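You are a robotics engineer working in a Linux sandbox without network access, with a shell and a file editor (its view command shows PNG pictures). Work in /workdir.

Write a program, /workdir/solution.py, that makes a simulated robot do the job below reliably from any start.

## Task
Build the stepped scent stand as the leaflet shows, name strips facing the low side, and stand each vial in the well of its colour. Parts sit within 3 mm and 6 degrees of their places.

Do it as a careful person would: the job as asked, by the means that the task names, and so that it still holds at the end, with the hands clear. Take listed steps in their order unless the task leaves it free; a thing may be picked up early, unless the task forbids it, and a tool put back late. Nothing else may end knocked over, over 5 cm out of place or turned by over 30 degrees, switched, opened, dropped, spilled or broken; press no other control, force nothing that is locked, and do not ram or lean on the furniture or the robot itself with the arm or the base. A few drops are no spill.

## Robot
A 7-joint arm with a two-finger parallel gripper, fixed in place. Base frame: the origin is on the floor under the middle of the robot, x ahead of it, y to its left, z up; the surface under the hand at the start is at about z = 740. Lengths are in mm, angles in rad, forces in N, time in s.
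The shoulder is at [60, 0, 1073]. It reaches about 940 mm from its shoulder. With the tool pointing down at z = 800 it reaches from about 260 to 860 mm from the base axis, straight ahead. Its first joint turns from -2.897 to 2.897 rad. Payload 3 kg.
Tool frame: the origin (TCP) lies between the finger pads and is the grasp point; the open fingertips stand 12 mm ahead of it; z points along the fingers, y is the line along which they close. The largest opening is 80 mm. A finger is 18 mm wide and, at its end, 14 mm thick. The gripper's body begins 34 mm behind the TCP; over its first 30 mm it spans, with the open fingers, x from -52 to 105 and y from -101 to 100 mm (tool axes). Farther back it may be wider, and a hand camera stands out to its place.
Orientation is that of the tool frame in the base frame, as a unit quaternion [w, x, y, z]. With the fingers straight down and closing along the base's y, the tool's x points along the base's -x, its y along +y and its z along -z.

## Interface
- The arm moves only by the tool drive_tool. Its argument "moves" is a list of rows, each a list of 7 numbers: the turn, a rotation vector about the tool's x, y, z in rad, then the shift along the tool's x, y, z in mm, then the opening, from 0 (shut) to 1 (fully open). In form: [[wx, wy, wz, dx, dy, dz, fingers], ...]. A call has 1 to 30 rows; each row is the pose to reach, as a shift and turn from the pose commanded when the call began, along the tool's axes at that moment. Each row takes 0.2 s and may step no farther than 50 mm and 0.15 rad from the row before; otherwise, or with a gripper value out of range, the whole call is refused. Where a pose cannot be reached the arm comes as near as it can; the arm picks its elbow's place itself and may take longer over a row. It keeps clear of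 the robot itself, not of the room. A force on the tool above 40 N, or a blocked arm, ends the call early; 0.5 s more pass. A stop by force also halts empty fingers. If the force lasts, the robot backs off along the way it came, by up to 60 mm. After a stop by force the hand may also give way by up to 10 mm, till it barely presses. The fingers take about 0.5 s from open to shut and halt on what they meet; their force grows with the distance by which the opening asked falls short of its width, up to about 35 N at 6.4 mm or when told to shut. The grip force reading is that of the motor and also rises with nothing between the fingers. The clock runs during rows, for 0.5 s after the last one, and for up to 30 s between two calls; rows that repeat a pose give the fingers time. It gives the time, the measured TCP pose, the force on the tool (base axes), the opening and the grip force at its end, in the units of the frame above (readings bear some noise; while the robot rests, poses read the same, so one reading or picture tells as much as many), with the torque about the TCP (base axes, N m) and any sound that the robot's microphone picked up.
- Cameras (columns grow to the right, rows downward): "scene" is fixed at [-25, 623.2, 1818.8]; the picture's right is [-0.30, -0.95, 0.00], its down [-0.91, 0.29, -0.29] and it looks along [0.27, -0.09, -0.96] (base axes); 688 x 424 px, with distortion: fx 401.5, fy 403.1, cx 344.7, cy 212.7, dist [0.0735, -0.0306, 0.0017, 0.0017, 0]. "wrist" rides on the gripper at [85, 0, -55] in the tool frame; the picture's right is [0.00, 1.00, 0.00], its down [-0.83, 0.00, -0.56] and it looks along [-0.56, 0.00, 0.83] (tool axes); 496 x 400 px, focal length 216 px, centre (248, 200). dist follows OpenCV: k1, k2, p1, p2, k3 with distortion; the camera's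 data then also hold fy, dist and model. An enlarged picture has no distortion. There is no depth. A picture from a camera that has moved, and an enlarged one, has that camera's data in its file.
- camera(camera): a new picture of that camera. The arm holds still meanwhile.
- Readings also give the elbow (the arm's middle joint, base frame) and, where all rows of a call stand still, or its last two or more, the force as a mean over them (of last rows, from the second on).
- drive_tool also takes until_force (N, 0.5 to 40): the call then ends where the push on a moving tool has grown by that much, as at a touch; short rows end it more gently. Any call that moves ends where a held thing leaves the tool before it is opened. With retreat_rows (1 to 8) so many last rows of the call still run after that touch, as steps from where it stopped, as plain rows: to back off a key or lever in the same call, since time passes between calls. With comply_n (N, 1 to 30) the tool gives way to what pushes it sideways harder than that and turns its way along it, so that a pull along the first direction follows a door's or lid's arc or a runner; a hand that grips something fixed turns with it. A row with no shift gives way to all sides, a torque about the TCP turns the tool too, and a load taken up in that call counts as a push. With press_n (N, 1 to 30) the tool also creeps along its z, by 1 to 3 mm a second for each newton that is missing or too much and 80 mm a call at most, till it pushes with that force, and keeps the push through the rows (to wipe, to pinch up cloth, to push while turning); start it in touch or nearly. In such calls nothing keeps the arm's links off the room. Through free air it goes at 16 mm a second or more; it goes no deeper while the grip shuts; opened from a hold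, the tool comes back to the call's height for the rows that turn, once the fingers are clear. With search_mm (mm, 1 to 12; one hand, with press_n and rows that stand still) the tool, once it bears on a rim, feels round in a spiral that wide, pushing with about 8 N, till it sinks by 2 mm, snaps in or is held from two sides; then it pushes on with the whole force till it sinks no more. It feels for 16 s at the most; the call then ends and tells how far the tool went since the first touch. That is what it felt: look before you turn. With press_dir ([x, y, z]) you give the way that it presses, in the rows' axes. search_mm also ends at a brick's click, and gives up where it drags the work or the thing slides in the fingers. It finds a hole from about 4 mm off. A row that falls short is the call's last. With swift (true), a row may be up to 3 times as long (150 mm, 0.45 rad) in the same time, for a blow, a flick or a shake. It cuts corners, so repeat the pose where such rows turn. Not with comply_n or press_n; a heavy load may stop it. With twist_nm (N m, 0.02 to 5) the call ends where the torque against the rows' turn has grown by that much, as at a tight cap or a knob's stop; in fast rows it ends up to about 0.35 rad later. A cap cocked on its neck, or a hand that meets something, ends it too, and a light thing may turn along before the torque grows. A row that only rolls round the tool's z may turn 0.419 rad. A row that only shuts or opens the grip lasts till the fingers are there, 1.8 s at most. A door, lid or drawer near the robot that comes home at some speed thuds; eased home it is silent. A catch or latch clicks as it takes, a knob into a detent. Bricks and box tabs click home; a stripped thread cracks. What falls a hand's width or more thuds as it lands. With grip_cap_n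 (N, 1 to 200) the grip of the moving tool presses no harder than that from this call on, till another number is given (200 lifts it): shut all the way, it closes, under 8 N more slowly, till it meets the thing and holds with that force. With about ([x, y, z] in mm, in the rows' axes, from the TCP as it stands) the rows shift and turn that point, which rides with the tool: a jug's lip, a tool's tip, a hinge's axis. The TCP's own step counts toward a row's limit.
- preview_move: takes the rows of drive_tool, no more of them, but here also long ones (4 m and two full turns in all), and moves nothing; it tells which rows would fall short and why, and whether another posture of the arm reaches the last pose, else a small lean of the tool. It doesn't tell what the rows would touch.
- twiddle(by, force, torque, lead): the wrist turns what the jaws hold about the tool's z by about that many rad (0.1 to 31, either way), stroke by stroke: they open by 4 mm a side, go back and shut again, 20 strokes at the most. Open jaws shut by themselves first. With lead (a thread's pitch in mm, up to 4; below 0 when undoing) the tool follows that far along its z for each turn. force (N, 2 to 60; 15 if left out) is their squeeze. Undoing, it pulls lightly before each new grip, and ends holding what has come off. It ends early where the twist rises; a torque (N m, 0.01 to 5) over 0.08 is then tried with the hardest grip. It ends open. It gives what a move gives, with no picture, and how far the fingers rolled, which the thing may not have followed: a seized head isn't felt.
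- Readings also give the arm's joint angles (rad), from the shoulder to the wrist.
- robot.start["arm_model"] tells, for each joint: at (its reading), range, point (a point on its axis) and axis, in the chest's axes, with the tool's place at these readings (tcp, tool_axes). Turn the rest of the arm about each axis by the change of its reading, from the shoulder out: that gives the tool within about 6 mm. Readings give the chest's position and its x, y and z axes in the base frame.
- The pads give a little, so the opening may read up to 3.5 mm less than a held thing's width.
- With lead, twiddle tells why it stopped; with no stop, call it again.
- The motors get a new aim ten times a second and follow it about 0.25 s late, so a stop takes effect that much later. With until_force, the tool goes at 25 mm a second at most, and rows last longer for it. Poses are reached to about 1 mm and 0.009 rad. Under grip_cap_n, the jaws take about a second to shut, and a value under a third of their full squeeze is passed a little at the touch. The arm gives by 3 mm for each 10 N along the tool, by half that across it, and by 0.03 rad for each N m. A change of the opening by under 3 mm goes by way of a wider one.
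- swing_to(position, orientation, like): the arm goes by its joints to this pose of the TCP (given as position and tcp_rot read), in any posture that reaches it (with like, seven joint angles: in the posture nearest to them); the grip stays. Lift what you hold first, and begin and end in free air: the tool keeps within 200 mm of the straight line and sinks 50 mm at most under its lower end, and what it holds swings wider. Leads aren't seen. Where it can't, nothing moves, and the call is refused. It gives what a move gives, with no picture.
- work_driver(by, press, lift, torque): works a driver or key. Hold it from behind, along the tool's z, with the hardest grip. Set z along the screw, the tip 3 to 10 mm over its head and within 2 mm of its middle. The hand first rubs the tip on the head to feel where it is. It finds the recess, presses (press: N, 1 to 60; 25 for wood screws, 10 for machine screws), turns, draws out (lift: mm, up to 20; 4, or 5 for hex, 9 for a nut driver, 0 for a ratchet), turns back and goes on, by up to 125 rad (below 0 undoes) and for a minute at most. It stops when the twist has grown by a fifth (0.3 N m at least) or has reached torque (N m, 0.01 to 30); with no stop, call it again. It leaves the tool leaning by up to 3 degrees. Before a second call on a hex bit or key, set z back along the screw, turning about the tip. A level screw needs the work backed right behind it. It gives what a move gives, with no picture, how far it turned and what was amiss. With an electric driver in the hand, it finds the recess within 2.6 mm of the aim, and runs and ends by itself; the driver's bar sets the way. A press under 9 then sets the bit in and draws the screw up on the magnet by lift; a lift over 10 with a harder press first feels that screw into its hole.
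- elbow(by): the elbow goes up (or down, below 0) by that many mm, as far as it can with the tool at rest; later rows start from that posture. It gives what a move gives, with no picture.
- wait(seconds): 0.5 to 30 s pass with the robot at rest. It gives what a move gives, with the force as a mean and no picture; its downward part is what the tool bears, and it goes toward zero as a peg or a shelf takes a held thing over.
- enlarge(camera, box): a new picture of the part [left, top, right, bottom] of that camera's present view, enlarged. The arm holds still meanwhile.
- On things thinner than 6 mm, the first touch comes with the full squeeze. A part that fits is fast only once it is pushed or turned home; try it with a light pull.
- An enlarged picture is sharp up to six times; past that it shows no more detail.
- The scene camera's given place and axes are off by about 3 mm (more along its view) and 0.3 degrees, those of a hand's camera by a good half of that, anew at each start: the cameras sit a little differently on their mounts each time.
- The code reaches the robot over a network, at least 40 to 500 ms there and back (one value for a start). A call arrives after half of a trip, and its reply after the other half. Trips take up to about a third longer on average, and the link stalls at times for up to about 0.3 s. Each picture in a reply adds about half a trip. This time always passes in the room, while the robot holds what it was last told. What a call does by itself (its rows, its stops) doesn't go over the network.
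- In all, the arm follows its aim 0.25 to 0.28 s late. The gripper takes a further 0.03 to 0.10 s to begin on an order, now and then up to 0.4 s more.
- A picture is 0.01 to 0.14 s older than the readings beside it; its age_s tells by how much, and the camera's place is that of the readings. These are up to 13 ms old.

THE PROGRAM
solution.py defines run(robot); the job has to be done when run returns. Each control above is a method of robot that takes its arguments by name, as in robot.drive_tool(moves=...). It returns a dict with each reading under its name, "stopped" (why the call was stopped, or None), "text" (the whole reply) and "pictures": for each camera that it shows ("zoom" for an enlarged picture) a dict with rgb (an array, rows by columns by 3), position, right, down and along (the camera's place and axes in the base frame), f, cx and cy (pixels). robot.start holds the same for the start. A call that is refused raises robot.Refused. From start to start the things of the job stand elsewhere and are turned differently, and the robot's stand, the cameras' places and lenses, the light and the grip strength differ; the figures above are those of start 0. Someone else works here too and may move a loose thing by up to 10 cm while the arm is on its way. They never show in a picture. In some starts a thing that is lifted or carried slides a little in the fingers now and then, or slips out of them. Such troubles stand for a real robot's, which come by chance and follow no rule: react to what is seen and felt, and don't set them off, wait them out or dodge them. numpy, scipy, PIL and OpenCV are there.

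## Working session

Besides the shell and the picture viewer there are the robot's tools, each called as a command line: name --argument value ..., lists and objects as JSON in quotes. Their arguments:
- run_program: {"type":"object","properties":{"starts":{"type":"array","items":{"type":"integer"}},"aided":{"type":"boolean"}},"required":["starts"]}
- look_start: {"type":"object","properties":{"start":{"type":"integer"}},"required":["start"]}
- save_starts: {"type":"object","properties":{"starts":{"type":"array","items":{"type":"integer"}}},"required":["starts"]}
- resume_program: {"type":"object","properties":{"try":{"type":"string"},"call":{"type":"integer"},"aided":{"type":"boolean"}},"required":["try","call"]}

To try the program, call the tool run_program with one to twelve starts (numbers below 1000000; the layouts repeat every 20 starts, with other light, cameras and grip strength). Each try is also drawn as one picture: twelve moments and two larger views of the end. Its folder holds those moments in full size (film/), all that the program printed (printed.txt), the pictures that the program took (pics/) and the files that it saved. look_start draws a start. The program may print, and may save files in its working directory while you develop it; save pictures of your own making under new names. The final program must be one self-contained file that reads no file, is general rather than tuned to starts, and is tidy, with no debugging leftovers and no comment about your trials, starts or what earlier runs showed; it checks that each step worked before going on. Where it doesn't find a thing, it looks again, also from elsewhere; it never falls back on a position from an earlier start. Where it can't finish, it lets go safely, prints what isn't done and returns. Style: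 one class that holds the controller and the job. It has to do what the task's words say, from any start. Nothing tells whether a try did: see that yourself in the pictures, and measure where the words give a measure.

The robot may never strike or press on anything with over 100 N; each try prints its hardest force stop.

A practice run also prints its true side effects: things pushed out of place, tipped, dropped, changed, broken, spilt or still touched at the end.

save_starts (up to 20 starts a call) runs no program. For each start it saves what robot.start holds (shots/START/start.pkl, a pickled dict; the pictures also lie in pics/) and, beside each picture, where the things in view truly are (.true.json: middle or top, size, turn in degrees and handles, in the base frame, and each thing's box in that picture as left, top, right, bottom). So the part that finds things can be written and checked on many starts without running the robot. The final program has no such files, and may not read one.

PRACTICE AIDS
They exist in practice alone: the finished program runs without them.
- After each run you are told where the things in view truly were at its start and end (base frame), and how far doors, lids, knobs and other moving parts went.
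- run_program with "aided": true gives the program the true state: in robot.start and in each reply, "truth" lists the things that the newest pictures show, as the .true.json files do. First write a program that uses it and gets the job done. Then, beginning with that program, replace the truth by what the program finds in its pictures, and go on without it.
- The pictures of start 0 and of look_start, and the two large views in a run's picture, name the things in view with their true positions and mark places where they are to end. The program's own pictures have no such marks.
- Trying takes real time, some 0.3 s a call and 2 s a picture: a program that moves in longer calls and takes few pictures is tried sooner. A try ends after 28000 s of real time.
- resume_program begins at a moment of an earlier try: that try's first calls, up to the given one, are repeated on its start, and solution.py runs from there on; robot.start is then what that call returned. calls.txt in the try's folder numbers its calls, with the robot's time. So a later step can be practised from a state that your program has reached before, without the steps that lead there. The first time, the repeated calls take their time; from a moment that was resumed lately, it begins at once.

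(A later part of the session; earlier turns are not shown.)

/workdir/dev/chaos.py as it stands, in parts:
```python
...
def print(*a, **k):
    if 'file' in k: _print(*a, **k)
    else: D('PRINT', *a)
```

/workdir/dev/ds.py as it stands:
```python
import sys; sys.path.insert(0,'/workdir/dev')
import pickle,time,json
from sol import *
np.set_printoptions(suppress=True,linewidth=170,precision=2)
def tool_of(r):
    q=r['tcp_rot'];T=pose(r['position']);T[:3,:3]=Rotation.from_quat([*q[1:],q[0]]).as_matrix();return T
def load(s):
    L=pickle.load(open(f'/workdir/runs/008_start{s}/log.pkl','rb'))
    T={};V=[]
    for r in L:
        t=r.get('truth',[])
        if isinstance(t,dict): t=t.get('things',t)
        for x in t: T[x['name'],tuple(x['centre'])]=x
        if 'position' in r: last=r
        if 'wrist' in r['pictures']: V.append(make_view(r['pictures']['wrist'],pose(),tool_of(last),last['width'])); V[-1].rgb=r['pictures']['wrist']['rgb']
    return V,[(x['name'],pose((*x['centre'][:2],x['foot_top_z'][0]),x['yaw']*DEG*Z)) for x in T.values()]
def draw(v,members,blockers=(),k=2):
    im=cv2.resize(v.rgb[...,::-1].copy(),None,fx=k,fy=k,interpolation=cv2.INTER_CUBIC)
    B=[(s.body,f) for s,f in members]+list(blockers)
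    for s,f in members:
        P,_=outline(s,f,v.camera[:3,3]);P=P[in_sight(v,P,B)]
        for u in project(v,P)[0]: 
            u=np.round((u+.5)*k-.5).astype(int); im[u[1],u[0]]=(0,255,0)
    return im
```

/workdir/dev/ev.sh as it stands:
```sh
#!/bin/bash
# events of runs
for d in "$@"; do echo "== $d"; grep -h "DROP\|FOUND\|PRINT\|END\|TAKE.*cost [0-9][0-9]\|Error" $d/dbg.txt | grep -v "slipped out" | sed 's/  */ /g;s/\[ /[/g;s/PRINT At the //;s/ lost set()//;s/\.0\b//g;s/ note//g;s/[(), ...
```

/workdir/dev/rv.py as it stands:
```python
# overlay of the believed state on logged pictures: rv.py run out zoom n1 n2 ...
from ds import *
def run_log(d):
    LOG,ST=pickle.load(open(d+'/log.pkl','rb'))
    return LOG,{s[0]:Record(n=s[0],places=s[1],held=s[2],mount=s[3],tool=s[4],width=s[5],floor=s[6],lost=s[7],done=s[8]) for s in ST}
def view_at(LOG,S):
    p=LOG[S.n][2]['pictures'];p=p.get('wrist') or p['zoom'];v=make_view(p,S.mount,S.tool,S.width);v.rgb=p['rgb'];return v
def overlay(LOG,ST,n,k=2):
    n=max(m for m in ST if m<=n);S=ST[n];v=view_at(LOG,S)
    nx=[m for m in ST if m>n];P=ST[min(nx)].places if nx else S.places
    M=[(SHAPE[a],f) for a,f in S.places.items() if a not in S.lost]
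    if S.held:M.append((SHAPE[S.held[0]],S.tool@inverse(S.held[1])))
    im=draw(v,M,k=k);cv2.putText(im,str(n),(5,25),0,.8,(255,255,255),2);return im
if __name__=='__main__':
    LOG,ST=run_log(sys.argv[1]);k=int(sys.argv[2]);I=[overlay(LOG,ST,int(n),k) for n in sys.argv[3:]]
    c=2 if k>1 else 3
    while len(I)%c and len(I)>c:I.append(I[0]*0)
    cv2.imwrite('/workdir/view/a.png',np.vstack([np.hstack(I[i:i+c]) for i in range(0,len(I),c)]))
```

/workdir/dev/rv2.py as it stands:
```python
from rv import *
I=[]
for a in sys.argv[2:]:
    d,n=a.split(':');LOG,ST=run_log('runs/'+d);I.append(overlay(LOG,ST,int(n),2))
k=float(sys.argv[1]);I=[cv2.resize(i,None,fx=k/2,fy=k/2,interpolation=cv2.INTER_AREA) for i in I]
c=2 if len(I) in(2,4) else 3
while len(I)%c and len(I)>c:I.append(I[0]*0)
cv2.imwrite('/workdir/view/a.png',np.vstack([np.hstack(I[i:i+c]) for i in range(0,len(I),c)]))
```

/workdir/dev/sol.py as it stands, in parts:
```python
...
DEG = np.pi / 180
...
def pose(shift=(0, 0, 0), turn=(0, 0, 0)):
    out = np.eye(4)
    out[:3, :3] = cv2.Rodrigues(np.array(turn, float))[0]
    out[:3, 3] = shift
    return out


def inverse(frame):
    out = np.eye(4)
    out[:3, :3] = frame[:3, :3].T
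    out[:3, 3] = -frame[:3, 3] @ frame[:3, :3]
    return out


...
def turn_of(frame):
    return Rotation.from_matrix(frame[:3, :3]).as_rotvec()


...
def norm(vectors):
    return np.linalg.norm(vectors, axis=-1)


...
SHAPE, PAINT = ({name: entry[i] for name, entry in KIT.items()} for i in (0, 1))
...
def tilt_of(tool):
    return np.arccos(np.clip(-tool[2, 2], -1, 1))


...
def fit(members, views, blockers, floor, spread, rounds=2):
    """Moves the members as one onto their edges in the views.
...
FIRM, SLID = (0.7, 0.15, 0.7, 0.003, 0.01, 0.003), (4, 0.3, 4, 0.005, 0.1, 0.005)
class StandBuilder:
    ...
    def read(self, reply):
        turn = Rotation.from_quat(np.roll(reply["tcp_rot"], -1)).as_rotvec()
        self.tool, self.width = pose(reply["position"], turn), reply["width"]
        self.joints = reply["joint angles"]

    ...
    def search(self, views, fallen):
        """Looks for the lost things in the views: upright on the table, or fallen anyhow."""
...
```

run_program --starts '[44,45,46]' --aided true

```text
start 44: the program ran to its end; ended at 1268 s after 616 calls; force stops 0; side effects: none; picture: runs/017_start44/film.png
truly, at the start (base frame, mm): slotted base middle [259.0, 484.0, 751.0], turned -51.0 degrees; stepped cheek middle [417.0, 349.0, 799.0], turned -45.0 degrees; stepped cheek middle [462.0, 303.0, 799.0], turned -45.0 degrees; base note shelf middle [148.0, 761.0, 748.0], turned 46.0 degrees; brown scent vial middle [203.0, 299.0, 772.0], turned -162.0 degrees; red scent vial middle [278.0, 275.0, 772.0], turned 104.0 degrees; black scent vial middle [126.0, 405.0, 772.0], turned 141.0 degrees; heart note shelf middle [29.0, 778.0, 748.0], turned 65.0 degrees; pink scent vial middle [546.0, 293.0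, 772.0], turned -165.0 degrees; purple scent vial middle [376.0, 554.0, 772.0], turned -47.0 degrees; blue scent vial middle [342.0, 223.0, 772.0], turned -101.0 degrees; top note shelf middle [123.0, 618.0, 748.0], turned 47.0 degrees; yellow scent vial middle [477.0, 243.0, 772.0], turned 155.0 degrees; orange scent vial middle [255.0, 228.0, 772.0], turned 6.0 degrees; green scent vial middle [157.0, 359.0, 772.0], turned 149.0 degrees; cheek rack middle [439.0, 326.0, 749.0], turned -45.0 degrees
truly, at the end (base frame, mm): slotted base middle [259.0, 484.0, 751.0], turned -51.0 degrees; stepped cheek middle [317.0, 412.0, 805.0], turned 129.0 degrees; stepped cheek middle [202.0, 555.0, 805.0], turned 129.0 degrees; base note shelf middle [298.0, 514.0, 784.0], turned 129.0 degrees; brown scent vial middle [203.0, 299.0, 772.0], turned -162.0 degrees; red scent vial middle [278.0, 275.0, 772.0], turned 104.0 degrees; black scent vial middle [126.0, 405.0, 772.0], turned 141.0 degrees; heart note shelf middle [259.0, 483.0, 818.0], turned 128.0 degrees; pink scent vial middle [546.0, 293.0, 772.0], turned -165.0 degrees; purple scent vial middle [376.0, 554.0, 772.0], turned -47.0 degrees; blue scent vial middle [342.0, 223.0, 772.0], turned -101.0 degrees; top note shelf middle [176.0, 636.0, 801.0], turned 116.0 degrees; yellow scent vial middle [477.0, 243.0, 772.0], turned 155.0 degrees; orange scent vial middle [255.0, 228.0, 772.0], turned 6.0 degrees; green scent vial middle [157.0, 359.0, 772.0], turned 149.0 degrees; cheek rack middle [439.0, 326.0, 749.0], turned -45.0 degrees

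start 45: the program ran to its end; ended at 737 s after 487 calls; force stops 0; side effects: none; picture: runs/017_start45/film.png
truly, at the start (base frame, mm): slotted base middle [602.0, 417.0, 751.0], turned 145.0 degrees; stepped cheek middle [776.0, 307.0, 799.0], turned -27.0 degrees; stepped cheek middle [833.0, 278.0, 799.0], turned -27.0 degrees; base note shelf middle [356.0, 554.0, 748.0], turned -124.0 degrees; brown scent vial middle [543.0, 210.0, 772.0], turned -117.0 degrees; red scent vial middle [584.0, 94.0, 772.0], turned -81.0 degrees; black scent vial middle [655.0, 112.0, 772.0], turned 159.0 degrees; heart note shelf middle [276.0, 675.0, 748.0], turned -109.0 degrees; pink scent vial middle [842.0, 141.0, 772.0], turned -171.0 degrees; purple scent vial middle [497.0, 320.0, 772.0], turned -54.0 degrees; blue scent vial middle [659.0, 172.0, 772.0], turned -155.0 degrees; top note shelf middle [431.0, 504.0, 748.0], turned 42.0 degrees; yellow scent vial middle [916.0, 242.0, 772.0], turned 165.0 degrees; orange scent vial middle [447.0, 367.0, 772.0], turned -124.0 degrees; green scent vial middle [606.0, 203.0, 772.0], turned 86.0 degrees; votive middle [133.0, 713.0, 754.0], turned -45.0 degrees
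truly, at the end (base frame, mm): slotted base middle [602.0, 417.0, 751.0], turned 145.0 degrees; stepped cheek middle [678.0, 365.0, 805.0], turned -35.0 degrees; stepped cheek middle [527.0, 470.0, 805.0], turned -35.0 degrees; base note shelf middle [574.0, 377.0, 784.0], turned -35.0 degrees; brown scent vial middle [532.0, 407.0, 813.0], turned 116.0 degrees; red scent vial middle [575.0, 377.0, 813.0], turned 169.0 degrees; black scent vial middle [617.0, 347.0, 813.0], turned 48.0 degrees; heart note shelf middle [602.0, 417.0, 818.0], turned -35.0 degrees; pink scent vial middle [559.0, 447.0, 847.0], turned -116.0 degrees; purple scent vial middle [602.0, 418.0, 847.0], turned 134.0 degrees; blue scent vial middle [645.0, 388.0, 847.0], turned -112.0 degrees; top note shelf middle [631.0, 459.0, 852.0], turned -35.0 degrees; yellow scent vial middle [588.0, 489.0, 881.0], turned 84.0 degrees; orange scent vial middle [631.0, 458.0, 881.0], turned -132.0 degrees; green scent vial middle [673.0, 429.0, 881.0], turned 37.0 degrees; cheek rack middle [805.0, 293.0, 749.0], turned -27.0 degrees
truly, parts that move: gift box right side turns from 90 (shut) to 0 (open) degrees: 0 at the start, 0 to 0 on the way, 0 at the end

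start 46: the program ran to its end; ended at 565 s after 266 calls; force stops 0; side effects: none; picture: runs/017_start46/film.png
truly, at the start (base frame, mm): slotted base middle [472.0, 501.0, 751.0], turned -45.0 degrees; stepped cheek middle [674.0, 448.0, 799.0], turned -61.0 degrees; stepped cheek middle [705.0, 392.0, 799.0], turned -61.0 degrees; base note shelf middle [278.0, 712.0, 748.0], turned 38.0 degrees; brown scent vial middle [314.0, 485.0, 772.0], turned -132.0 degrees; red scent vial middle [601.0, 630.0, 772.0], turned 136.0 degrees; black scent vial middle [755.0, 332.0, 772.0], turned 10.0 degrees; heart note shelf middle [164.0, 739.0, 748.0], turned -148.0 degrees; pink scent vial middle [391.0, 336.0, 772.0], turned -168.0 degrees; purple scent vial middle [527.0, 314.0, 772.0], turned 108.0 degrees; blue scent vial middle [584.0, 229.0, 772.0], turned -92.0 degrees; top note shelf middle [328.0, 614.0, 748.0], turned -151.0 degrees; yellow scent vial middle [574.0, 125.0, 772.0], turned -25.0 degrees; orange scent vial middle [648.0, 178.0, 772.0], turned 7.0 degrees; green scent vial middle [636.0, 567.0, 772.0], turned -103.0 degrees
truly, at the end (base frame, mm): slotted base middle [472.0, 501.0, 751.0], turned -45.0 degrees; stepped cheek middle [537.0, 435.0, 805.0], turned 135.0 degrees; stepped cheek middle [407.0, 565.0, 805.0], turned 135.0 degrees; base note shelf middle [507.0, 536.0, 784.0], turned 135.0 degrees; brown scent vial middle [341.0, 414.0, 772.0], turned 103.0 degrees; red scent vial middle [601.0, 630.0, 772.0], turned 136.0 degrees; black scent vial middle [755.0, 332.0, 772.0], turned 10.0 degrees; heart note shelf middle [472.0, 501.0, 818.0], turned 135.0 degrees; pink scent vial middle [391.0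, 336.0, 772.0], turned -168.0 degrees; purple scent vial middle [527.0, 314.0, 772.0], turned 108.0 degrees; blue scent vial middle [584.0, 229.0, 772.0], turned -92.0 degrees; top note shelf middle [256.0, 566.0, 748.0], turned -151.0 degrees; yellow scent vial middle [574.0, 125.0, 772.0], turned -25.0 degrees; orange scent vial middle [648.0, 178.0, 772.0], turned 7.0 degrees; green scent vial middle [636.0, 567.0, 772.0], turned -103.0 degrees; leaflet middle [663.0, 753.0, 873.0], turned -47.0 degrees
```

```bash
cd /workdir; dev/ev.sh runs/017_*
```

```text
== runs/017_start44
80 second cheek: the second cheek does not go in.
83 second cheek: not seen where it was: base.
91 FOUND ['base' [260 484 740] [-0 -0 1]] 2s
132 DROP base shelf [225.5 668.2 867.1]
140 FOUND ['base shelf' [200 705 755] [-0.13 0.04 0.99]] 6s
145 base shelf: the grasp no longer suits the base shelf.
147 base shelf: not seen where it was: base shelf.
154 FOUND ['base shelf' [215 746 762] [0 -0 1]] 6s
163 FOUND ['base shelf' [211 747 751] [-0.1 0.03 0.99]] 6s
186 base shelf: the base shelf does not go in.
228 TAKE top shelf cost 16.8 [-100.5 0. 14.5] tilt 10 10 open 68
241 DROP top shelf [203.9 542.1 907.7]
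292 FOUND [] lost {'top shelf'} 40s
292 top shelf: not found: top shelf.
616 PRINT Not done: top shelf green vial orange vial yellow vial blue vial purple vial pink vial black vial red vial brown vial
616 END real 1457 cpu 548
== runs/017_start45
142 DROP orange vial [443.9 320.2 830. ]
150 FOUND ['orange vial' [445 341 740] [0 -0 1]] 3s
187 DROP green vial [646.5 300.2 889.4]
194 FOUND ['green vial' [621 265 751] [-1 -0 -0]] 4s
243 TAKE green vial cost 14.3 [2.3 0. 55.9] tilt 40 50 open 45
295 TAKE yellow vial cost 13.1 [-1.9 0. 56.3] tilt 40 40 open 45
487 PRINT The stand is built and filled.
487 END real 835 cpu 97
== runs/017_start46
53 second cheek: the second cheek does not go in.
136 DROP heart shelf [356.3 622.2 879.1]
144 FOUND ['heart shelf' [313 658 752] [-0.07 0.17 0.98]] 8s
204 top shelf: not seen where it was: top shelf.
212 FOUND ['top shelf' [256 566 756] [-0 -0 -1]] 12s
212 top shelf: the top shelf cannot be got at.
218 FOUND ['top shelf' [256 566 756] [-0 0 -1]] 11s
224 FOUND ['top shelf' [256 565 756] [-0 0 -1]] 12s
266 PRINT Not done: top shelf green vial orange vial yellow vial blue vial purple vial pink vial black vial red vial brown vial
266 END real 714 cpu 226
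```

```bash
cd /workdir; export OMP_NUM_THREADS=1; awk '$1>=72&&$1<=83' runs/017_start44/dbg.txt | grep -v "ex look \(rack\|.* vial\|.*shelf\)" | sed 's/  */ /g;s/q \[.*\] t/t/;s/.press_dir.*\]}/}/' | cut -c1-140; echo; awk '$1>=50&&$1<=53' runs/017_start46/dbg.txt | sed 's/  */ /g;s/q \[.*\] t/t/;s/.press_dir.*\]}/}/' | cut -c1-140;  grep "^212 .*ex search" runs/017_start46/dbg.txt | sed 's/  */ /g' | cut -c1-90 | sort -k10 | head -8; python3 dev/rv2.py 1.2 017_start44:83 017_start44:140 017_start44:246 017_start46:208 017_start45:194 017_start45:252
```

```text
72 fit <genexpr> 0.29 139 [-0.8 -0. 0.5] [ 0. -0.3 0.1]
72 fit <genexpr> 0.42 143 [-6.9 -0.1 3.1] [ 0.1 -8.6 -0.2]
72 ex review base [259.8 483.7 739.9] 0.48 207 paint 0.94/0 [ 0. -0.6 -0. ] [ 0. -0. -0.1]
72 ex review rack [439.8 326.6 739.9] 0.93 105 paint 1.00/0 [ 0.6 0.5 -0. ] [0. 0. 0.1]
72 ex review first cheek [198.4 552.9 749.3] 0.26 108 paint 1.00/0 [-2.5 -2.5 -0. ] [ 0. -0. 0.5]
72 ex review black vial [125.7 404.9 739.9] 0.56 89 paint 0.50/0 [-0.2 0.6 -0. ] [-0. -0. -0.]
72 ex review red vial [278.5 275. 739.9] 0.62 94 paint 1.00/0 [ 0.1 -0.7 0. ] [ 0. -0. -0.]
72 ex review brown vial [203.2 298.6 739.9] 0.73 16 paint 0.00/0 [-0.1 0.2 0. ] [-0. -0. 0.]
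72 ex review blue vial [342.2 223.6 739.9] 0.74 104 paint 1.00/0 [ 0.2 -0.6 0. ] [ 0. -0. 0.]
72 ex review green vial [157.6 359.1 739.9] 0.67 72 paint 1.00/0 [0.2 0.2 0. ] [ 0. -0. 0.]
72 ex review orange vial [255. 228.1 739.9] 0.77 71 paint 0.91/0 [ 0. -0.7 0. ] [ 0. -0. 0.]
73 . drive 7 [284.1, 385.6, 860.9] F [0.8, -0.1, -0.3] w 8.8 t 120.5 
74 fit <genexpr> 0.42 143 [1. 0. 0.] [0. 0.5 0. ]
74 fit <genexpr> 0.57 148 [ 4.3 -0. 8.2] [-0.2 5.2 0.1]
74 ex review base [259.3 484. 739.9] 0.71 121 paint 1.00/0 [-0.5 0.2 0. ] [-0. -0. 0.]
74 ex review rack [439.6 326.7 739.9] 0.96 78 paint 1.00/0 [-0.2 0.1 0. ] [-0. 0. 0.1]
74 ex review first cheek [200.5 555.7 749.3] 0.30 16 paint 0.00/0 [ 0. 0. -0.] [ 0. -0. -0.]
74 ex review black vial [125.6 405. 739.9] 0.59 116 paint 0.59/0 [-0.2 0.1 0. ] [-0. -0. -0.]
74 ex review red vial [278.2 275.2 739.9] 0.61 121 paint 1.00/0 [-0.3 0.2 0. ] [ 0. -0. 0.]
74 ex review blue vial [342. 223.8 739.9] 0.74 128 paint 1.00/0 [-0.2 0.2 0. ] [ 0. -0. -0.]
74 ex review green vial [157.5 359.4 739.9] 0.66 24 paint 0.00/0 [-0.1 0.2 0. ] [ 0. 0. -0.]
74 ex review orange vial [254.7 227.8 739.9] 0.67 84 paint 0.45/0 [-0.3 -0.3 0. ] [ 0. -0. 0.]
75 . drive 1 [287.2, 389.0, 864.3] F [0.0, 0.0, -1.8] w 8.8 t 121.5 
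76 . drive 1 [286.4, 387.6, 862.2] F [-0.1, 0.3, -0.4] w 8.8 t 122.3 
76 settled 2 [-0.5 -0.3 0.5] [ 0. -0.3 0. ]
77 . drive 10 {'until_force': 8, 'comply_n': 1.5} [286.4, 387.6, 858.3] F [-0.4, -0.3, 2.1] w 8.8 t 123.7 stopped in row 5: the force on the
77 lowered None over 16.1 [-0. 0. -3.9] [ 0.1 -0.1 -0.1]
78 . drive 8 {'press_n': 8, 'press_dir': [-0.067659767796064, -0.0003742642305467857, 0.9977083821177751], 'comply_n': 1.5} [286.2, 387.9, 8
79 . drive 3 {'press_n': 8, 'press_dir': [-0.06814934027510847, -0.0013933464375160776, 0.9976741582329235], 'search_mm': 3.5} [287.8, 387.5
80 . drive 5 {'press_n': 8, 'press_dir': [-0.06843699246284486, -0.0019436981579783281, 0.9976535471295188], 'comply_n': 1.5} [287.7, 387.4,
80 PRINT At the second cheek: the second cheek does not go in.
80 PUT second cheek seat
81 . drive 10 [287.3, 386.2, 923.0] F [-0.3, 1.3, 0.3] w 8.8 t 146.7 
82 . drive 2 [286.7, 387.6, 925.3] F [0.9, -0.8, -0.4] w 8.8 t 147.7 
83 fit <genexpr> 0.53 146 [-0.3 -0.2 -0.5] [ 0.1 -0.8 -0.1]
83 fit <genexpr> 0.72 144 [ 5.1 -0.4 4. ] [ 0.2 4.4 -0.1]
83 ex review base [259.5 483.5 739.9] 0.37 286 paint 0.94/0 [ 0.2 -0.4 -0. ] [ 0. -0. 0.1]
83 ex review rack [439.6 326.8 739.9] 0.91 116 paint 1.00/0 [ 0. 0.1 -0. ] [ 0. 0. -0.]
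83 ex review first cheek [200.8 554.4 749.3] 0.18 185 paint 1.00/0 [ 0.3 -1.3 -0. ] [ 0. -0. 0.2]
83 ex review black vial [125.9 405. 739.9] 0.56 88 paint 0.64/0 [ 0.4 0. -0. ] [ 0. -0. -0.]
83 ex review red vial [278.5 275.3 739.9] 0.57 93 paint 1.00/0 [0.3 0.1 0. ] [ 0. -0. -0.]
83 ex review brown vial [203.2 298.8 739.9] 0.58 22 paint 1.00/0 [-0.1 0.3 0. ] [-0. -0. 0.]
83 ex review blue vial [342.1 223.8 739.9] 0.74 103 paint 1.00/0 [0.2 0.1 0. ] [ 0. -0. 0.]
83 ex review green vial [157.6 359.4 739.9] 0.62 70 paint 1.00/0 [0. 0.2 0. ] [ 0. -0. -0.]
83 ex review orange vial [255. 228.3 739.9] 0.77 74 paint 0.91/0 [0.4 0.5 0. ] [ 0. -0. 0.]
83 PRINT At the second cheek: not seen where it was: base.

50 . drive 1 [511.9, 410.9, 852.4] F [0.0, 0.8, -0.5] w 8.9 t 94.9 
51 . drive 1 [511.9, 410.9, 851.6] F [-0.3, 0.0, 0.1] w 8.9 t 95.7 
51 settled 3 [-0.1 -0.1 0.8] [ 0.2 -0.2 0.3]
52 . drive 11 {'until_force': 8, 'comply_n': 1.5} [511.7, 410.1, 845.0] F [-2.1, -1.8, 1.7] w 8.7 t 97.5 stopped in row 6: the force on the 
52 lowered None over 13.7 [-0.2 -0.8 -6.6] [ 0.1 -0.3 0.1]
53 . drive 8 {'press_n': 8, 'press_dir': [-0.15441318293430026, 0.002368514941131862, 0.9880035217918365], 'comply_n': 1.5} [509.2, 407.2, 8
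53 PRINT At the second cheek: the second cheek does not go in.
53 PUT second cheek seat
212 ex search top note shelf [259.2 541.6 848.4] 0.20 542 paint 0.50/0 [ 14. -10.9 -0. ] [
212 ex search top note shelf [179.8 500.4 842.4] 0.21 162 paint 0.22/0 [ 2.5 3.9 -0. ] [-0
212 ex search top note shelf [245.6 514.4 739.5] 0.21 506 paint 0.32/0 [-1.6 -0.1 0. ] [ 0
212 ex search top note shelf [254.9 564.4 761.5] 0.21 815 paint 0.63/0 [-6.4 3.9 -0. ] [-0
212 ex search top note shelf [242.7 540.5 814.7] 0.22 516 paint 0.50/0 [ 7.5 -20. 0. ] [ 0
212 ex search top note shelf [418.4 651.7 755.5] 0.23 348 paint 0.29/0 [11.1 5.3 0. ] [-0.
212 ex search top note shelf [418.5 651.6 755.5] 0.23 350 paint 0.30/0 [-0.8 1.1 0. ] [-0.
212 ex search top note shelf [322.7 602.7 739.5] 0.23 858 paint 0.52/0 [-5.9 -9.3 0. ] [-0
```

View /workdir/view/a.png

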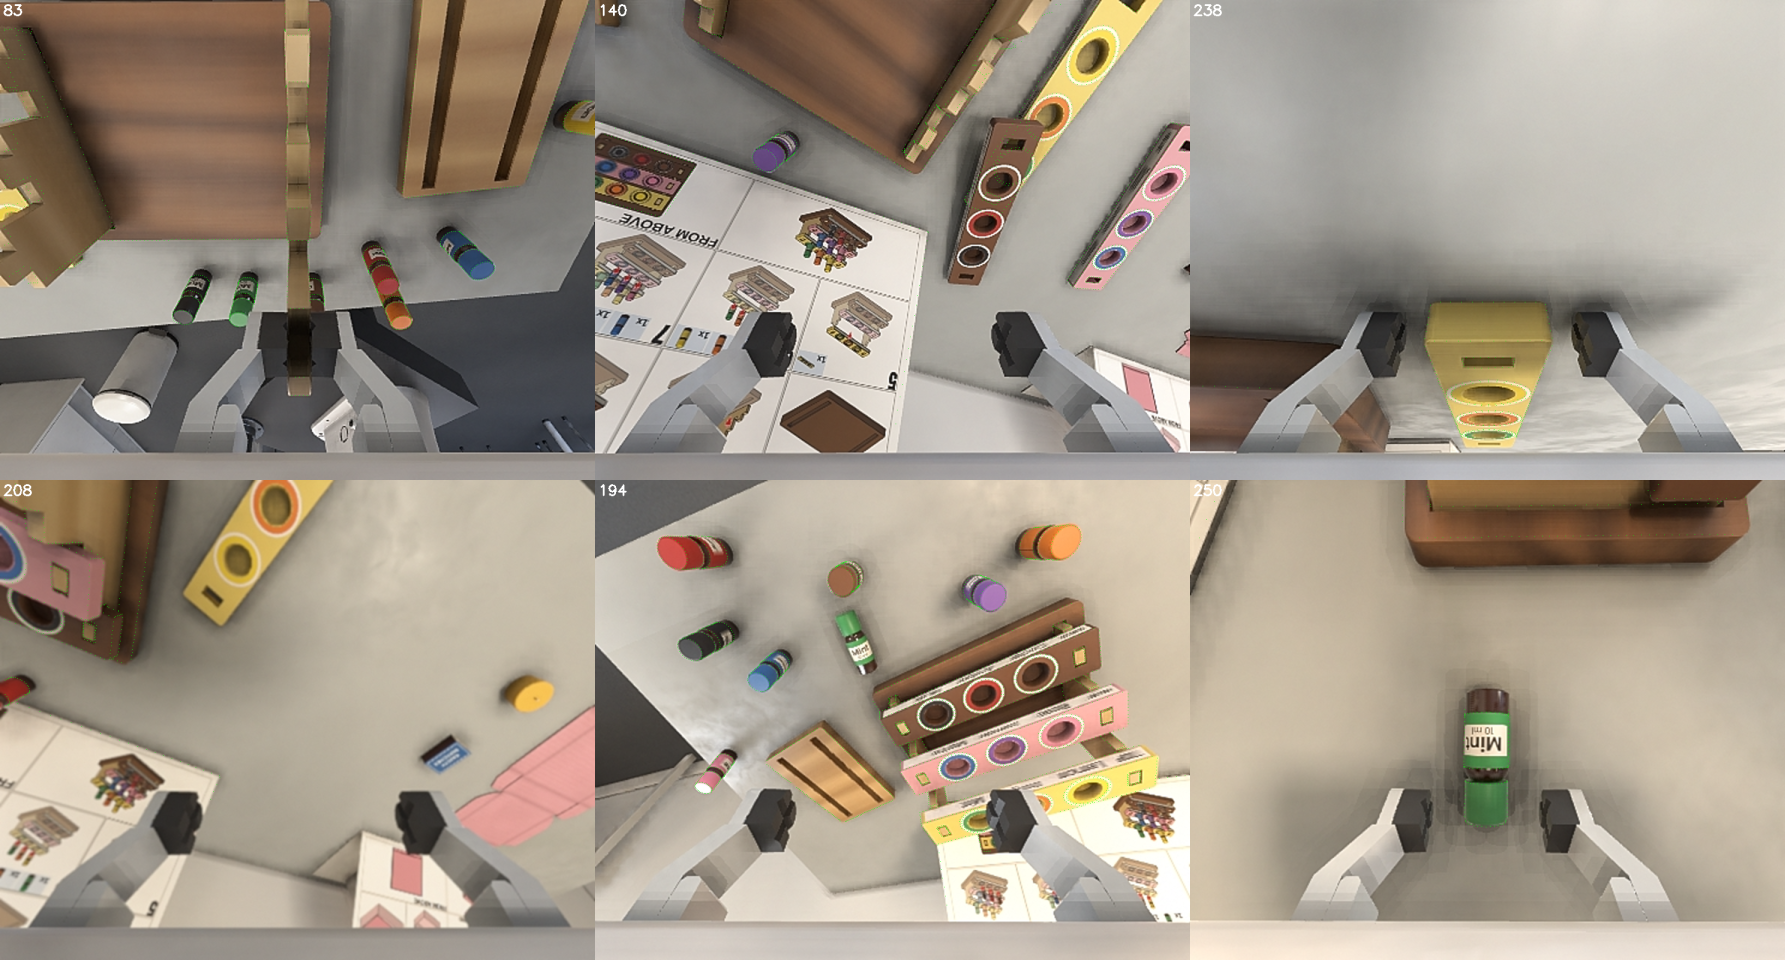

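```bash
cd /workdir; export OMP_NUM_THREADS=1; cat > dev/t12.py <<'E'
# in-hand pose of logged pictures by many starts, relative to the grasp
from rv import *
def scan(d,ns=None,k=14):
    LOG,ST=run_log(d);first=None;o=[]
    for n in sorted(ST):
        S=ST[n]
        if not S.held:first=None;continue
        if first is None:first=S.held[1]
        if ns and n not in ns:continue
        v=view_at(LOG,S);back=inverse(S.tool);v.camera=back@v.camera;sh=SHAPE[S.held[0]]
        bl=[(SHAPE[a].body,back@p) for a,p in S.places.items() if a not in S.lost];R=[];rng=np.random.default_rng(0)
        for i in range(k):
            g=pose(rng.normal(size=3)*(6,0,6),Y*rng.normal()*.15) if i else pose()
            for sp in (SLID,FIRM):
                f=fit([(sh,g@inverse(first))],[v],bl,-np.inf,sp,3);g=f.motion@g
            R.append((round(f.score,2),int(f.amount),g[[0,2],3].round(1).tolist(),round(turn_of(g)[1]/DEG,1)))
        R.sort(reverse=True);R2=[r for r in R if abs(r[3]-R[0][3])>1 or norm(np.subtract(r[2],R[0][2]))>2]
        print(n,S.held[0],*R[0],'| next',*(R2[0] if R2 else ()),'| hits',len(R)-len(R2))
if __name__=='__main__':scan(sys.argv[1],list(map(int,sys.argv[2:])))
E
(python3 dev/t12.py runs/017_start44 > /tmp/a.txt & python3 dev/t12.py runs/017_start46 > /tmp/b.txt; wait); cat /tmp/a.txt; echo; head -12 /tmp/b.txt; grep "ex put .* cheek" runs/017_start4[46]/dbg.txt | cut -c18-140; for r in runs/01[046]_*; do echo -n "$r:" $(grep "fit " $r/dbg.txt | awk 'NR%2{a=$4} NR%2==0&&$4>a+0.04{n++} END{print n+0}') " "; done | sed 's/runs.//g'
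```

```text
43 first cheek 0.74 127 [-0.0, 0.0] 0.2 | next 0.67 123 [-2.5, 7.6] 3.9 | hits 8
45 first cheek 0.79 125 [-0.1, 0.4] 0.0 | next 0.75 123 [0.1, -0.0] -1.3 | hits 10
72 second cheek 0.7 144 [-6.6, 19.7] 8.8 | next 0.66 148 [-7.0, 19.7] 7.1 | hits 5
74 second cheek 0.77 145 [-6.6, 19.7] 8.5 | next 0.67 144 [-5.8, 16.5] 7.5 | hits 4
83 second cheek 0.72 145 [-5.5, 18.2] 9.7 | next 0.65 148 [-6.0, 18.3] 8.0 | hits 4
87 second cheek 0.73 144 [-6.4, 17.8] 9.4 | next 0.66 142 [-6.1, 17.7] 10.9 | hits 4
89 second cheek 0.72 144 [-6.3, 18.1] 9.4 | next 0.67 143 [-6.0, 18.2] 10.9 | hits 8
91 second cheek 0.74 143 [-6.1, 17.5] 9.4 | next 0.63 148 [-3.5, 11.9] 3.3 | hits 3
94 second cheek 0.69 143 [-5.7, 17.9] 9.6 | next 0.65 147 [-6.2, 18.0] 7.9 | hits 3
98 second cheek 0.76 144 [-6.2, 17.9] 9.4 | next 0.66 143 [-6.2, 18.2] 11.3 | hits 6
100 second cheek 0.74 143 [-6.3, 17.7] 9.4 | next 0.69 145 [-6.4, 16.7] 6.9 | hits 4
102 second cheek 0.7 143 [-6.2, 17.7] 9.3 | next 0.6 143 [-3.8, 13.0] 6.3 | hits 6
105 second cheek 0.7 143 [-5.6, 18.0] 9.5 | next 0.65 146 [-6.2, 18.2] 7.9 | hits 3
107 second cheek 0.78 143 [-5.5, 18.0] 9.6 | next 0.73 146 [-6.0, 18.2] 7.9 | hits 4
178 base note shelf 0.85 228 [0.0, 0.0] 0.0 | next 0.52 227 [4.6, -2.8] 1.0 | hits 11
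180 base note shelf 0.87 220 [0.1, -0.2] 0.0 | next 0.29 304 [-0.5, 6.7] 7.8 | hits 11
189 base note shelf 0.84 212 [0.5, 0.1] -3.1 | next 0.48 177 [-1.4, 4.9] 33.3 | hits 11
191 base note shelf 0.86 210 [0.2, 0.0] -3.0 | next 0.26 201 [-5.3, 2.4] -10.3 | hits 11
216 heart note shelf 0.76 244 [0.1, -0.0] 0.0 | next 0.3 274 [-1.5, 2.7] 3.5 | hits 12
218 heart note shelf 0.79 246 [-0.1, 0.1] 0.0 | next 0.29 282 [1.5, 12.1] 11.8 | hits 12

46 second cheek 0.8 81 [-0.7, 1.1] 0.5 | next 0.7 72 [-0.3, -7.1] 2.6 | hits 6
48 second cheek 0.87 82 [-0.7, 1.0] 0.5 | next 0.84 69 [-0.4, 1.6] 2.0 | hits 7
56 second cheek 0.75 59 [-1.4, -14.2] 3.8 | next 0.74 66 [-0.1, -11.2] 1.8 | hits 1
58 second cheek 0.75 88 [-0.3, -0.0] -1.9 | next 0.72 71 [-1.3, 5.0] 4.1 | hits 4
83 first cheek 0.59 119 [-0.0, 0.0] 0.0 | next 0.53 124 [-0.6, -0.0] -1.2 | hits 10
85 first cheek 0.72 118 [0.3, -0.0] 0.2 | next 0.59 125 [0.1, 5.7] 6.9 | hits 11
110 base note shelf 0.82 234 [0.0, -0.0] 0.0 | next 0.35 264 [-1.8, 3.7] 3.3 | hits 13
112 base note shelf 0.79 239 [-0.3, -0.6] 4.4 | next 0.38 233 [1.2, -2.1] 6.6 | hits 12
161 heart note shelf 0.73 236 [0.0, -0.0] -0.0 | next 0.23 136 [-19.5, -14.0] -2.4 | hits 12
163 heart note shelf 0.76 231 [0.2, -0.5] 0.1 | next 0.25 317 [1.3, 7.2] 9.3 | hits 12
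186 brown vial 0.52 89 [-0.5, 0.2] 0.7 | next 0.34 90 [4.9, 3.5] -10.6 | hits 12
188 brown vial 0.65 88 [1.1, -1.0] -0.6 | next 0.51 90 [5.4, 3.3] -10.7 | hits 12
dbg.txt:54   ex put first cheek [200.4 555.7 749.3] 0.61 169 paint 1.00/0 [-1.3 -0.1 -0.6] [-0.3  1.2 -0.5]
dbg.txt:118   ex put second cheek [317.5 412.7 749.9] 0.77 189 paint 1.00/0 [ 0.1  0.2 -0. ] [ 0.  0. -0.]
dbg.txt:67   ex put second cheek [536.9 435.3 752.3] 0.54 175 paint 1.00/0 [-0.5 -1.7  2.7] [ 0.1  0.1 -0.3]
dbg.txt:92   ex put first cheek [407.3 564.9 750.3] 0.70 180 paint 1.00/0 [0.3 0.3 0.8] [ 0.1  0.2 -0.4]
010_start0: 14  010_start11: 2  010_start2: 4  010_start8: 5  014_start17: 5  014_start3: 0  014_start4: 0  014_start9: 1  016_start41: 1  016_start43: 1  016_start44: 3  016_start45: 0  016_start46: 0  016_start52: 1  016_start56: 4  016_start59: 0  
```

```bash
cd /workdir; cat > dev/seg.sh <<'E'
#!/bin/bash
awk -v a=$2 -v b=$3 '$1>=a&&$1<=b' runs/$1/dbg.txt | grep -v "${4:- ex review\|ex search\|fit <}" | sed -E "s/ +/ /g;s/q \[[^]]*\] //;s/, 'press_dir': \[[^]]*\]//;s/[',]//g;s/ \. drive//" | cut -c1-150
E
chmod +x dev/seg.sh; dev/seg.sh 017_start44 64 71; echo; dev/seg.sh 017_start46 52 66; dev/seg.sh 017_start46 111 111; python3 - <<'E'
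import sys;sys.path.insert(0,'dev')
from rv import *
LOG,ST=run_log('runs/017_start44')
for n in (69,70,71):print([l for l in LOG[n][2]['text'].split('\n') if l.split(':')[0] not in('time','position','tcp_rot','joint angles','elbow','chest position','chest axes','wrist_force') and 'joints allow' not in l])
E
python3 dev/rv2.py 1.2 017_start44:68 017_start44:72 017_start46:48
```

```text
64 1 [442.7 374.7 857.7] F [-0.3 0.9 0.4] w 33.1 t 104.3 
65 1 [442.8 374.7 854.5] F [0.8 -0.1 -0.2] w 33.1 t 105.1 
65 settled 3 [ 0.3 0.4 -0.4] [-0. 0.1 -0.2]
66 8 {until_force: 5} [441.9 374.3 832.0] F [-0.2 -0.4 -0.1] w 33.1 t 107.3 
66 lowered None over 1.1 [ -0.9 -0.4 -22.5] [0. 0. 0.]
68 2 [442.0 374.2 832.1] F [-0.4 -0.6 0.0] w 8.5 t 108.6 
69 11 [443.2 374.3 922.2] F [0.2 0.1 -0.8] w 8.8 t 111.4 
69 PUT second cheek seat
70 22 [311.6 392.3 921.7] F [0.2 1.2 -0.6] w 8.8 t 116.6 
71 6 [290.7 390.1 917.6] F [0.0 0.1 -0.5] w 8.8 t 118.3 

52 11 {until_force: 8 comply_n: 1.5} [511.7 410.1 845.0] F [-2.1 -1.8 1.7] w 8.7 t 97.5 stopped in row 6: the force on the tool changed by as much as 
52 lowered None over 13.7 [-0.2 -0.8 -6.6] [ 0.1 -0.3 0.1]
53 8 {press_n: 8 comply_n: 1.5} [509.2 407.2 839.7] F [-2.7 -1.7 3.8] w 8.6 t 99.7 
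53 PRINT At the second cheek: the second cheek does not go in.
53 PUT second cheek seat
54 10 [509.0 407.8 917.8] F [-0.1 0.1 -1.3] w 8.6 t 102.4 
55 2 [512.0 410.9 914.3] F [0.3 0.2 -0.7] w 8.6 t 103.4 
57 7 [512.3 411.8 863.0] F [-0.9 0.1 0.1] w 8.6 t 105.8 
59 2 [511.4 410.8 856.2] F [0.5 0.0 -1.0] w 8.6 t 107.1 
60 1 [511.7 411.0 854.1] F [0.3 -0.7 -0.7] w 8.6 t 108.0 
61 1 [512.3 412.0 851.8] F [0.7 -0.4 -0.4] w 8.6 t 108.8 
62 1 [511.8 411.0 850.9] F [0.7 0.0 -0.8] w 8.6 t 109.6 
63 1 [512.1 411.3 851.9] F [0.4 -1.2 -0.3] w 8.8 t 110.4 
63 settled 5 [ 0.2 -0.4 0.3] [ 0.1 -0.2 -0.2]
64 10 {until_force: 8 comply_n: 1.5} [512.7 411.6 839.2] F [0.6 -0.5 -0.2] w 8.7 t 112.6 stopped in row 9: the force on the tool changed by as much as
64 lowered None over 7.1 [ 0.6 0.3 -12.7] [ 0.3 -0.2 -0. ]
65 2 [512.7 411.6 839.2] F [0.4 -1.2 -0.4] w 20.9 t 113.9 
66 9 [513.2 411.8 899.5] F [1.0 -0.5 0.8] w 20.9 t 116.3 
111 6 [505.9 537.1 814.8] F [-0.8 0.0 -0.8] w 43.5 t 185.1 
['moment: [0.01, 0.01, 0.03]', 'width: 8.8', 'gripper_force: 21.7']
['moment: [0.01, -0.04, -0.01]', 'width: 8.8', 'gripper_force: 21.9']
['moment: [-0.02, 0.0, 0.0]', 'width: 8.8', 'gripper_force: 21.9']
```

View /workdir/view/a.png

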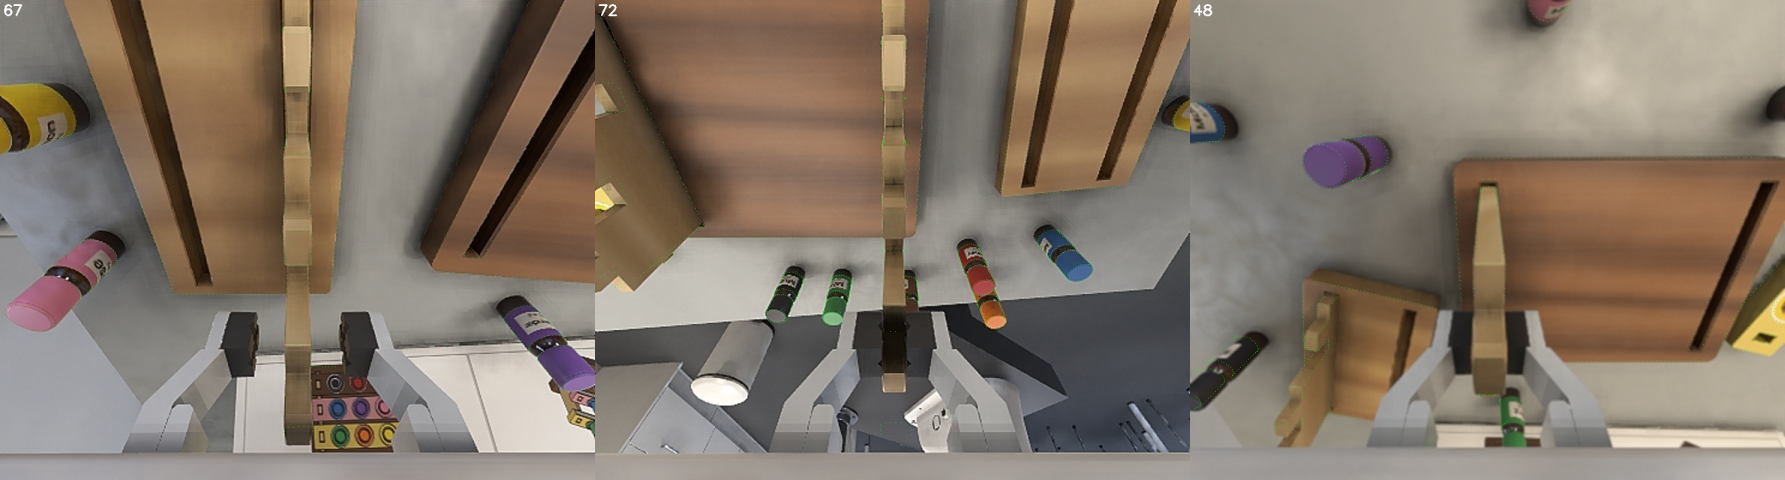

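```bash
cd /workdir; cat > dev/ins.py <<'E'
import re,glob,sys,collections,numpy as np
R=collections.defaultdict(list);o=[]
for f in sorted(sum([glob.glob(f'/workdir/runs/{p}*/dbg.txt') for p in sys.argv[1:]],[])):
    Ls=open(f).read().split('\n');name=None
    for i,l in enumerate(Ls):
        m=re.match(r'\d+ PUT (.*?) (seat|\[)',l)
        if m:name=m[1]
        if "'until_force': 8" in l and 'lowered' in Ls[i+1]:
            ov=float(re.search(r'over (\S+)',Ls[i+1])[1])-5;R[name.split()[-1]].append(ov)
            if ov>2.5:o.append('%s:%s %s %.1f F%s'%(f.split('/')[-2][9:],l.split()[0],name[:3]+name[-6:],ov,re.search(r'F (\[.*?\])',l)[1].replace(' ','')))
for k,v in R.items():print(k,len(v),np.percentile(v,[0,10,50,90]).round(1),sum(x>2.5 for x in v))
print(' | '.join(o))
E
python3 dev/ins.py 014 016 017; grep -m1 "^52 .*stopped" runs/017_start46/dbg.txt | sed 's/.*stopped/stopped/'; python3 dev/rv2.py 1.2 017_start44:248 017_start44:252 017_start46:112
```

```text
cheek 25 [-2.  -0.2  0.3 10.5] 9
shelf 34 [-0.7  0.   0.4  3. ] 4
vial 68 [-2.  -0.5  0.1  0.8] 6
17:354 blak vial 7.2 F[-0.9,0.3,-0.1] | 41:58 sec cheek 10.6 F[0.1,-0.3,0.7] | 41:88 fir cheek 11.5 F[0.3,0.1,1.0] | 41:116 bas shelf 11.5 F[-0.6,-0.3,-0.2] | 41:243 yelw vial 9.5 F[-0.1,0.6,0.4] | 45:70 fir cheek 10.2 F[-1.4,-0.5,-0.9] | 52:127 fir cheek 10.2 F[0.1,-1.0,-1.5] | 56:77 fir cheek 9.3 F[-2.2,-1.4,2.7] | 56:213 orae vial 7.8 F[-0.1,-0.5,-0.2] | 44:50 fir cheek 9.0 F[-0.2,-0.2,-1.4] | 44:77 sec cheek 11.1 F[-0.4,-0.3,2.1] | 44:185 bas shelf 4.4 F[0.2,-0.4,-0.6] | 44:198 bas shelf 3.9 F[-1.1,0.1,0.1] | 45:75 fir cheek 10.3 F[-0.3,-0.4,-0.3] | 45:345 blue vial 9.0 F[0.3,-0.3,-0.7] | 45:448 redd vial 9.3 F[0.3,0.1,-0.8] | 45:476 bron vial 8.9 F[-1.0,-0.7,-0.5] | 46:52 sec cheek 8.7 F[-2.1,-1.8,1.7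] | 46:116 bas shelf 5.6 F[1.0,1.2,0.1]
stopped in row 6: the force on the tool changed by as much as was asked; the commanded pose now lies on the row's line, as far along as the tool got 
```

View /workdir/view/a.png

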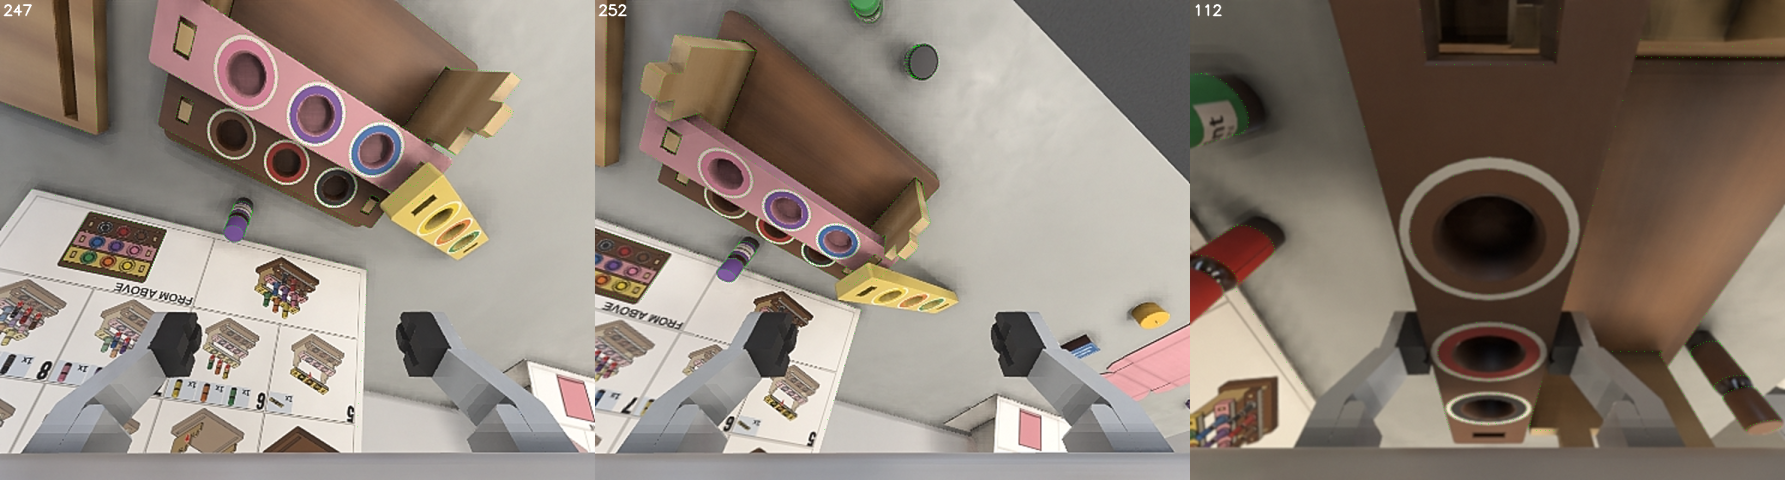

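```bash
cd /workdir; cat > dev/t13.py <<'E'
from rv import *
import glob
for d in sorted(sum([glob.glob(f'/workdir/runs/{p}*') for p in sys.argv[1:]],[])):
    LOG,ST=run_log(d)
    for n,(k,kw,r) in enumerate(LOG):
        if kw.get('until_force')==8 and 'press_n' in LOG[n+1][1]:
            S=ST[max(m for m in ST if m<n)];t0=tool_of(LOG[n-1][2]);P=t0@inverse(S.held[1]);o=[];m=n
            F=P if 'vial' not in S.held[0] else pose(turn=np.arctan2(t0[1,0],t0[0,0])*Z)
            while m==n or 'press_n' in LOG[m][1]:
                o.append(('S' if 'search_mm' in LOG[m][1] else '')+str(((tool_of(LOG[m][2])-t0)[:3,3]@F[:3,:3]).round(1).tolist()).replace(' ',''));m+=1
            print(d.split('start')[1],n,S.held[0][-5:],'tilt %.0f cam %+.0f'%(tilt_of(t0)/DEG,t0[:3,0]@F[:3,1]),*o)
E
python3 dev/t13.py 014 016 017
```

```text
17 354  vial tilt 33 cam +0 [0.9,-0.3,-6.8] [1.2,-0.5,-15.0]
41 58 cheek tilt 30 cam +1 [-0.2,-0.6,-3.3] [-0.0,-0.2,-3.6] S[0.4,0.4,-13.7] [0.6,0.2,-13.8]
41 88 cheek tilt 10 cam -1 [-0.1,0.1,-2.5] [-0.1,0.8,-13.6]
41 116 shelf tilt 0 cam -0 [0.5,-0.2,-7.9] [1.1,-0.5,-19.7]
41 243  vial tilt 10 cam -0 [0.0,0.4,-5.7] [0.1,0.1,-14.4]
45 70 cheek tilt 11 cam -1 [-0.1,-0.9,-4.7] [0.1,-0.8,-15.2]
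52 127 cheek tilt 20 cam -1 [-0.2,-0.8,-4.2] [-0.3,-0.8,-14.1]
56 77 cheek tilt 10 cam -1 [-0.1,0.8,-4.8] [-0.0,2.8,-13.3]
56 213  vial tilt 1 cam -0 [-0.1,0.2,-7.1] [-0.4,0.1,-15.3]
44 50 cheek tilt 0 cam -1 [0.0,1.0,-4.8] [0.5,4.9,-11.6]
44 77 cheek tilt 4 cam -1 [0.0,0.0,-3.9] [0.4,-0.0,-4.0] S[-0.9,-1.0,-5.7] [-1.0,-0.9,-5.8]
44 185 shelf tilt 1 cam -0 [0.1,-0.0,-14.6] [0.2,0.1,-14.9]
44 198 shelf tilt 3 cam +0 [-0.3,-0.3,-15.3] [-1.3,0.6,-18.2]
45 75 cheek tilt 10 cam -1 [0.2,-0.5,-4.3] [0.2,-1.1,-14.8]
45 345  vial tilt 15 cam -0 [0.1,0.3,-5.4] [-0.1,0.1,-13.9]
45 448  vial tilt 15 cam +0 [0.0,0.5,-5.5] [-0.5,0.6,-14.5]
45 476  vial tilt 16 cam +0 [0.0,-0.2,-5.3] [-0.0,-0.1,-14.1]
46 52 cheek tilt 9 cam +1 [-0.4,0.7,-6.6] [-0.7,4.6,-11.9]
46 116 shelf tilt 4 cam +0 [0.0,0.1,-13.6] [-0.4,-0.5,-18.8]
```

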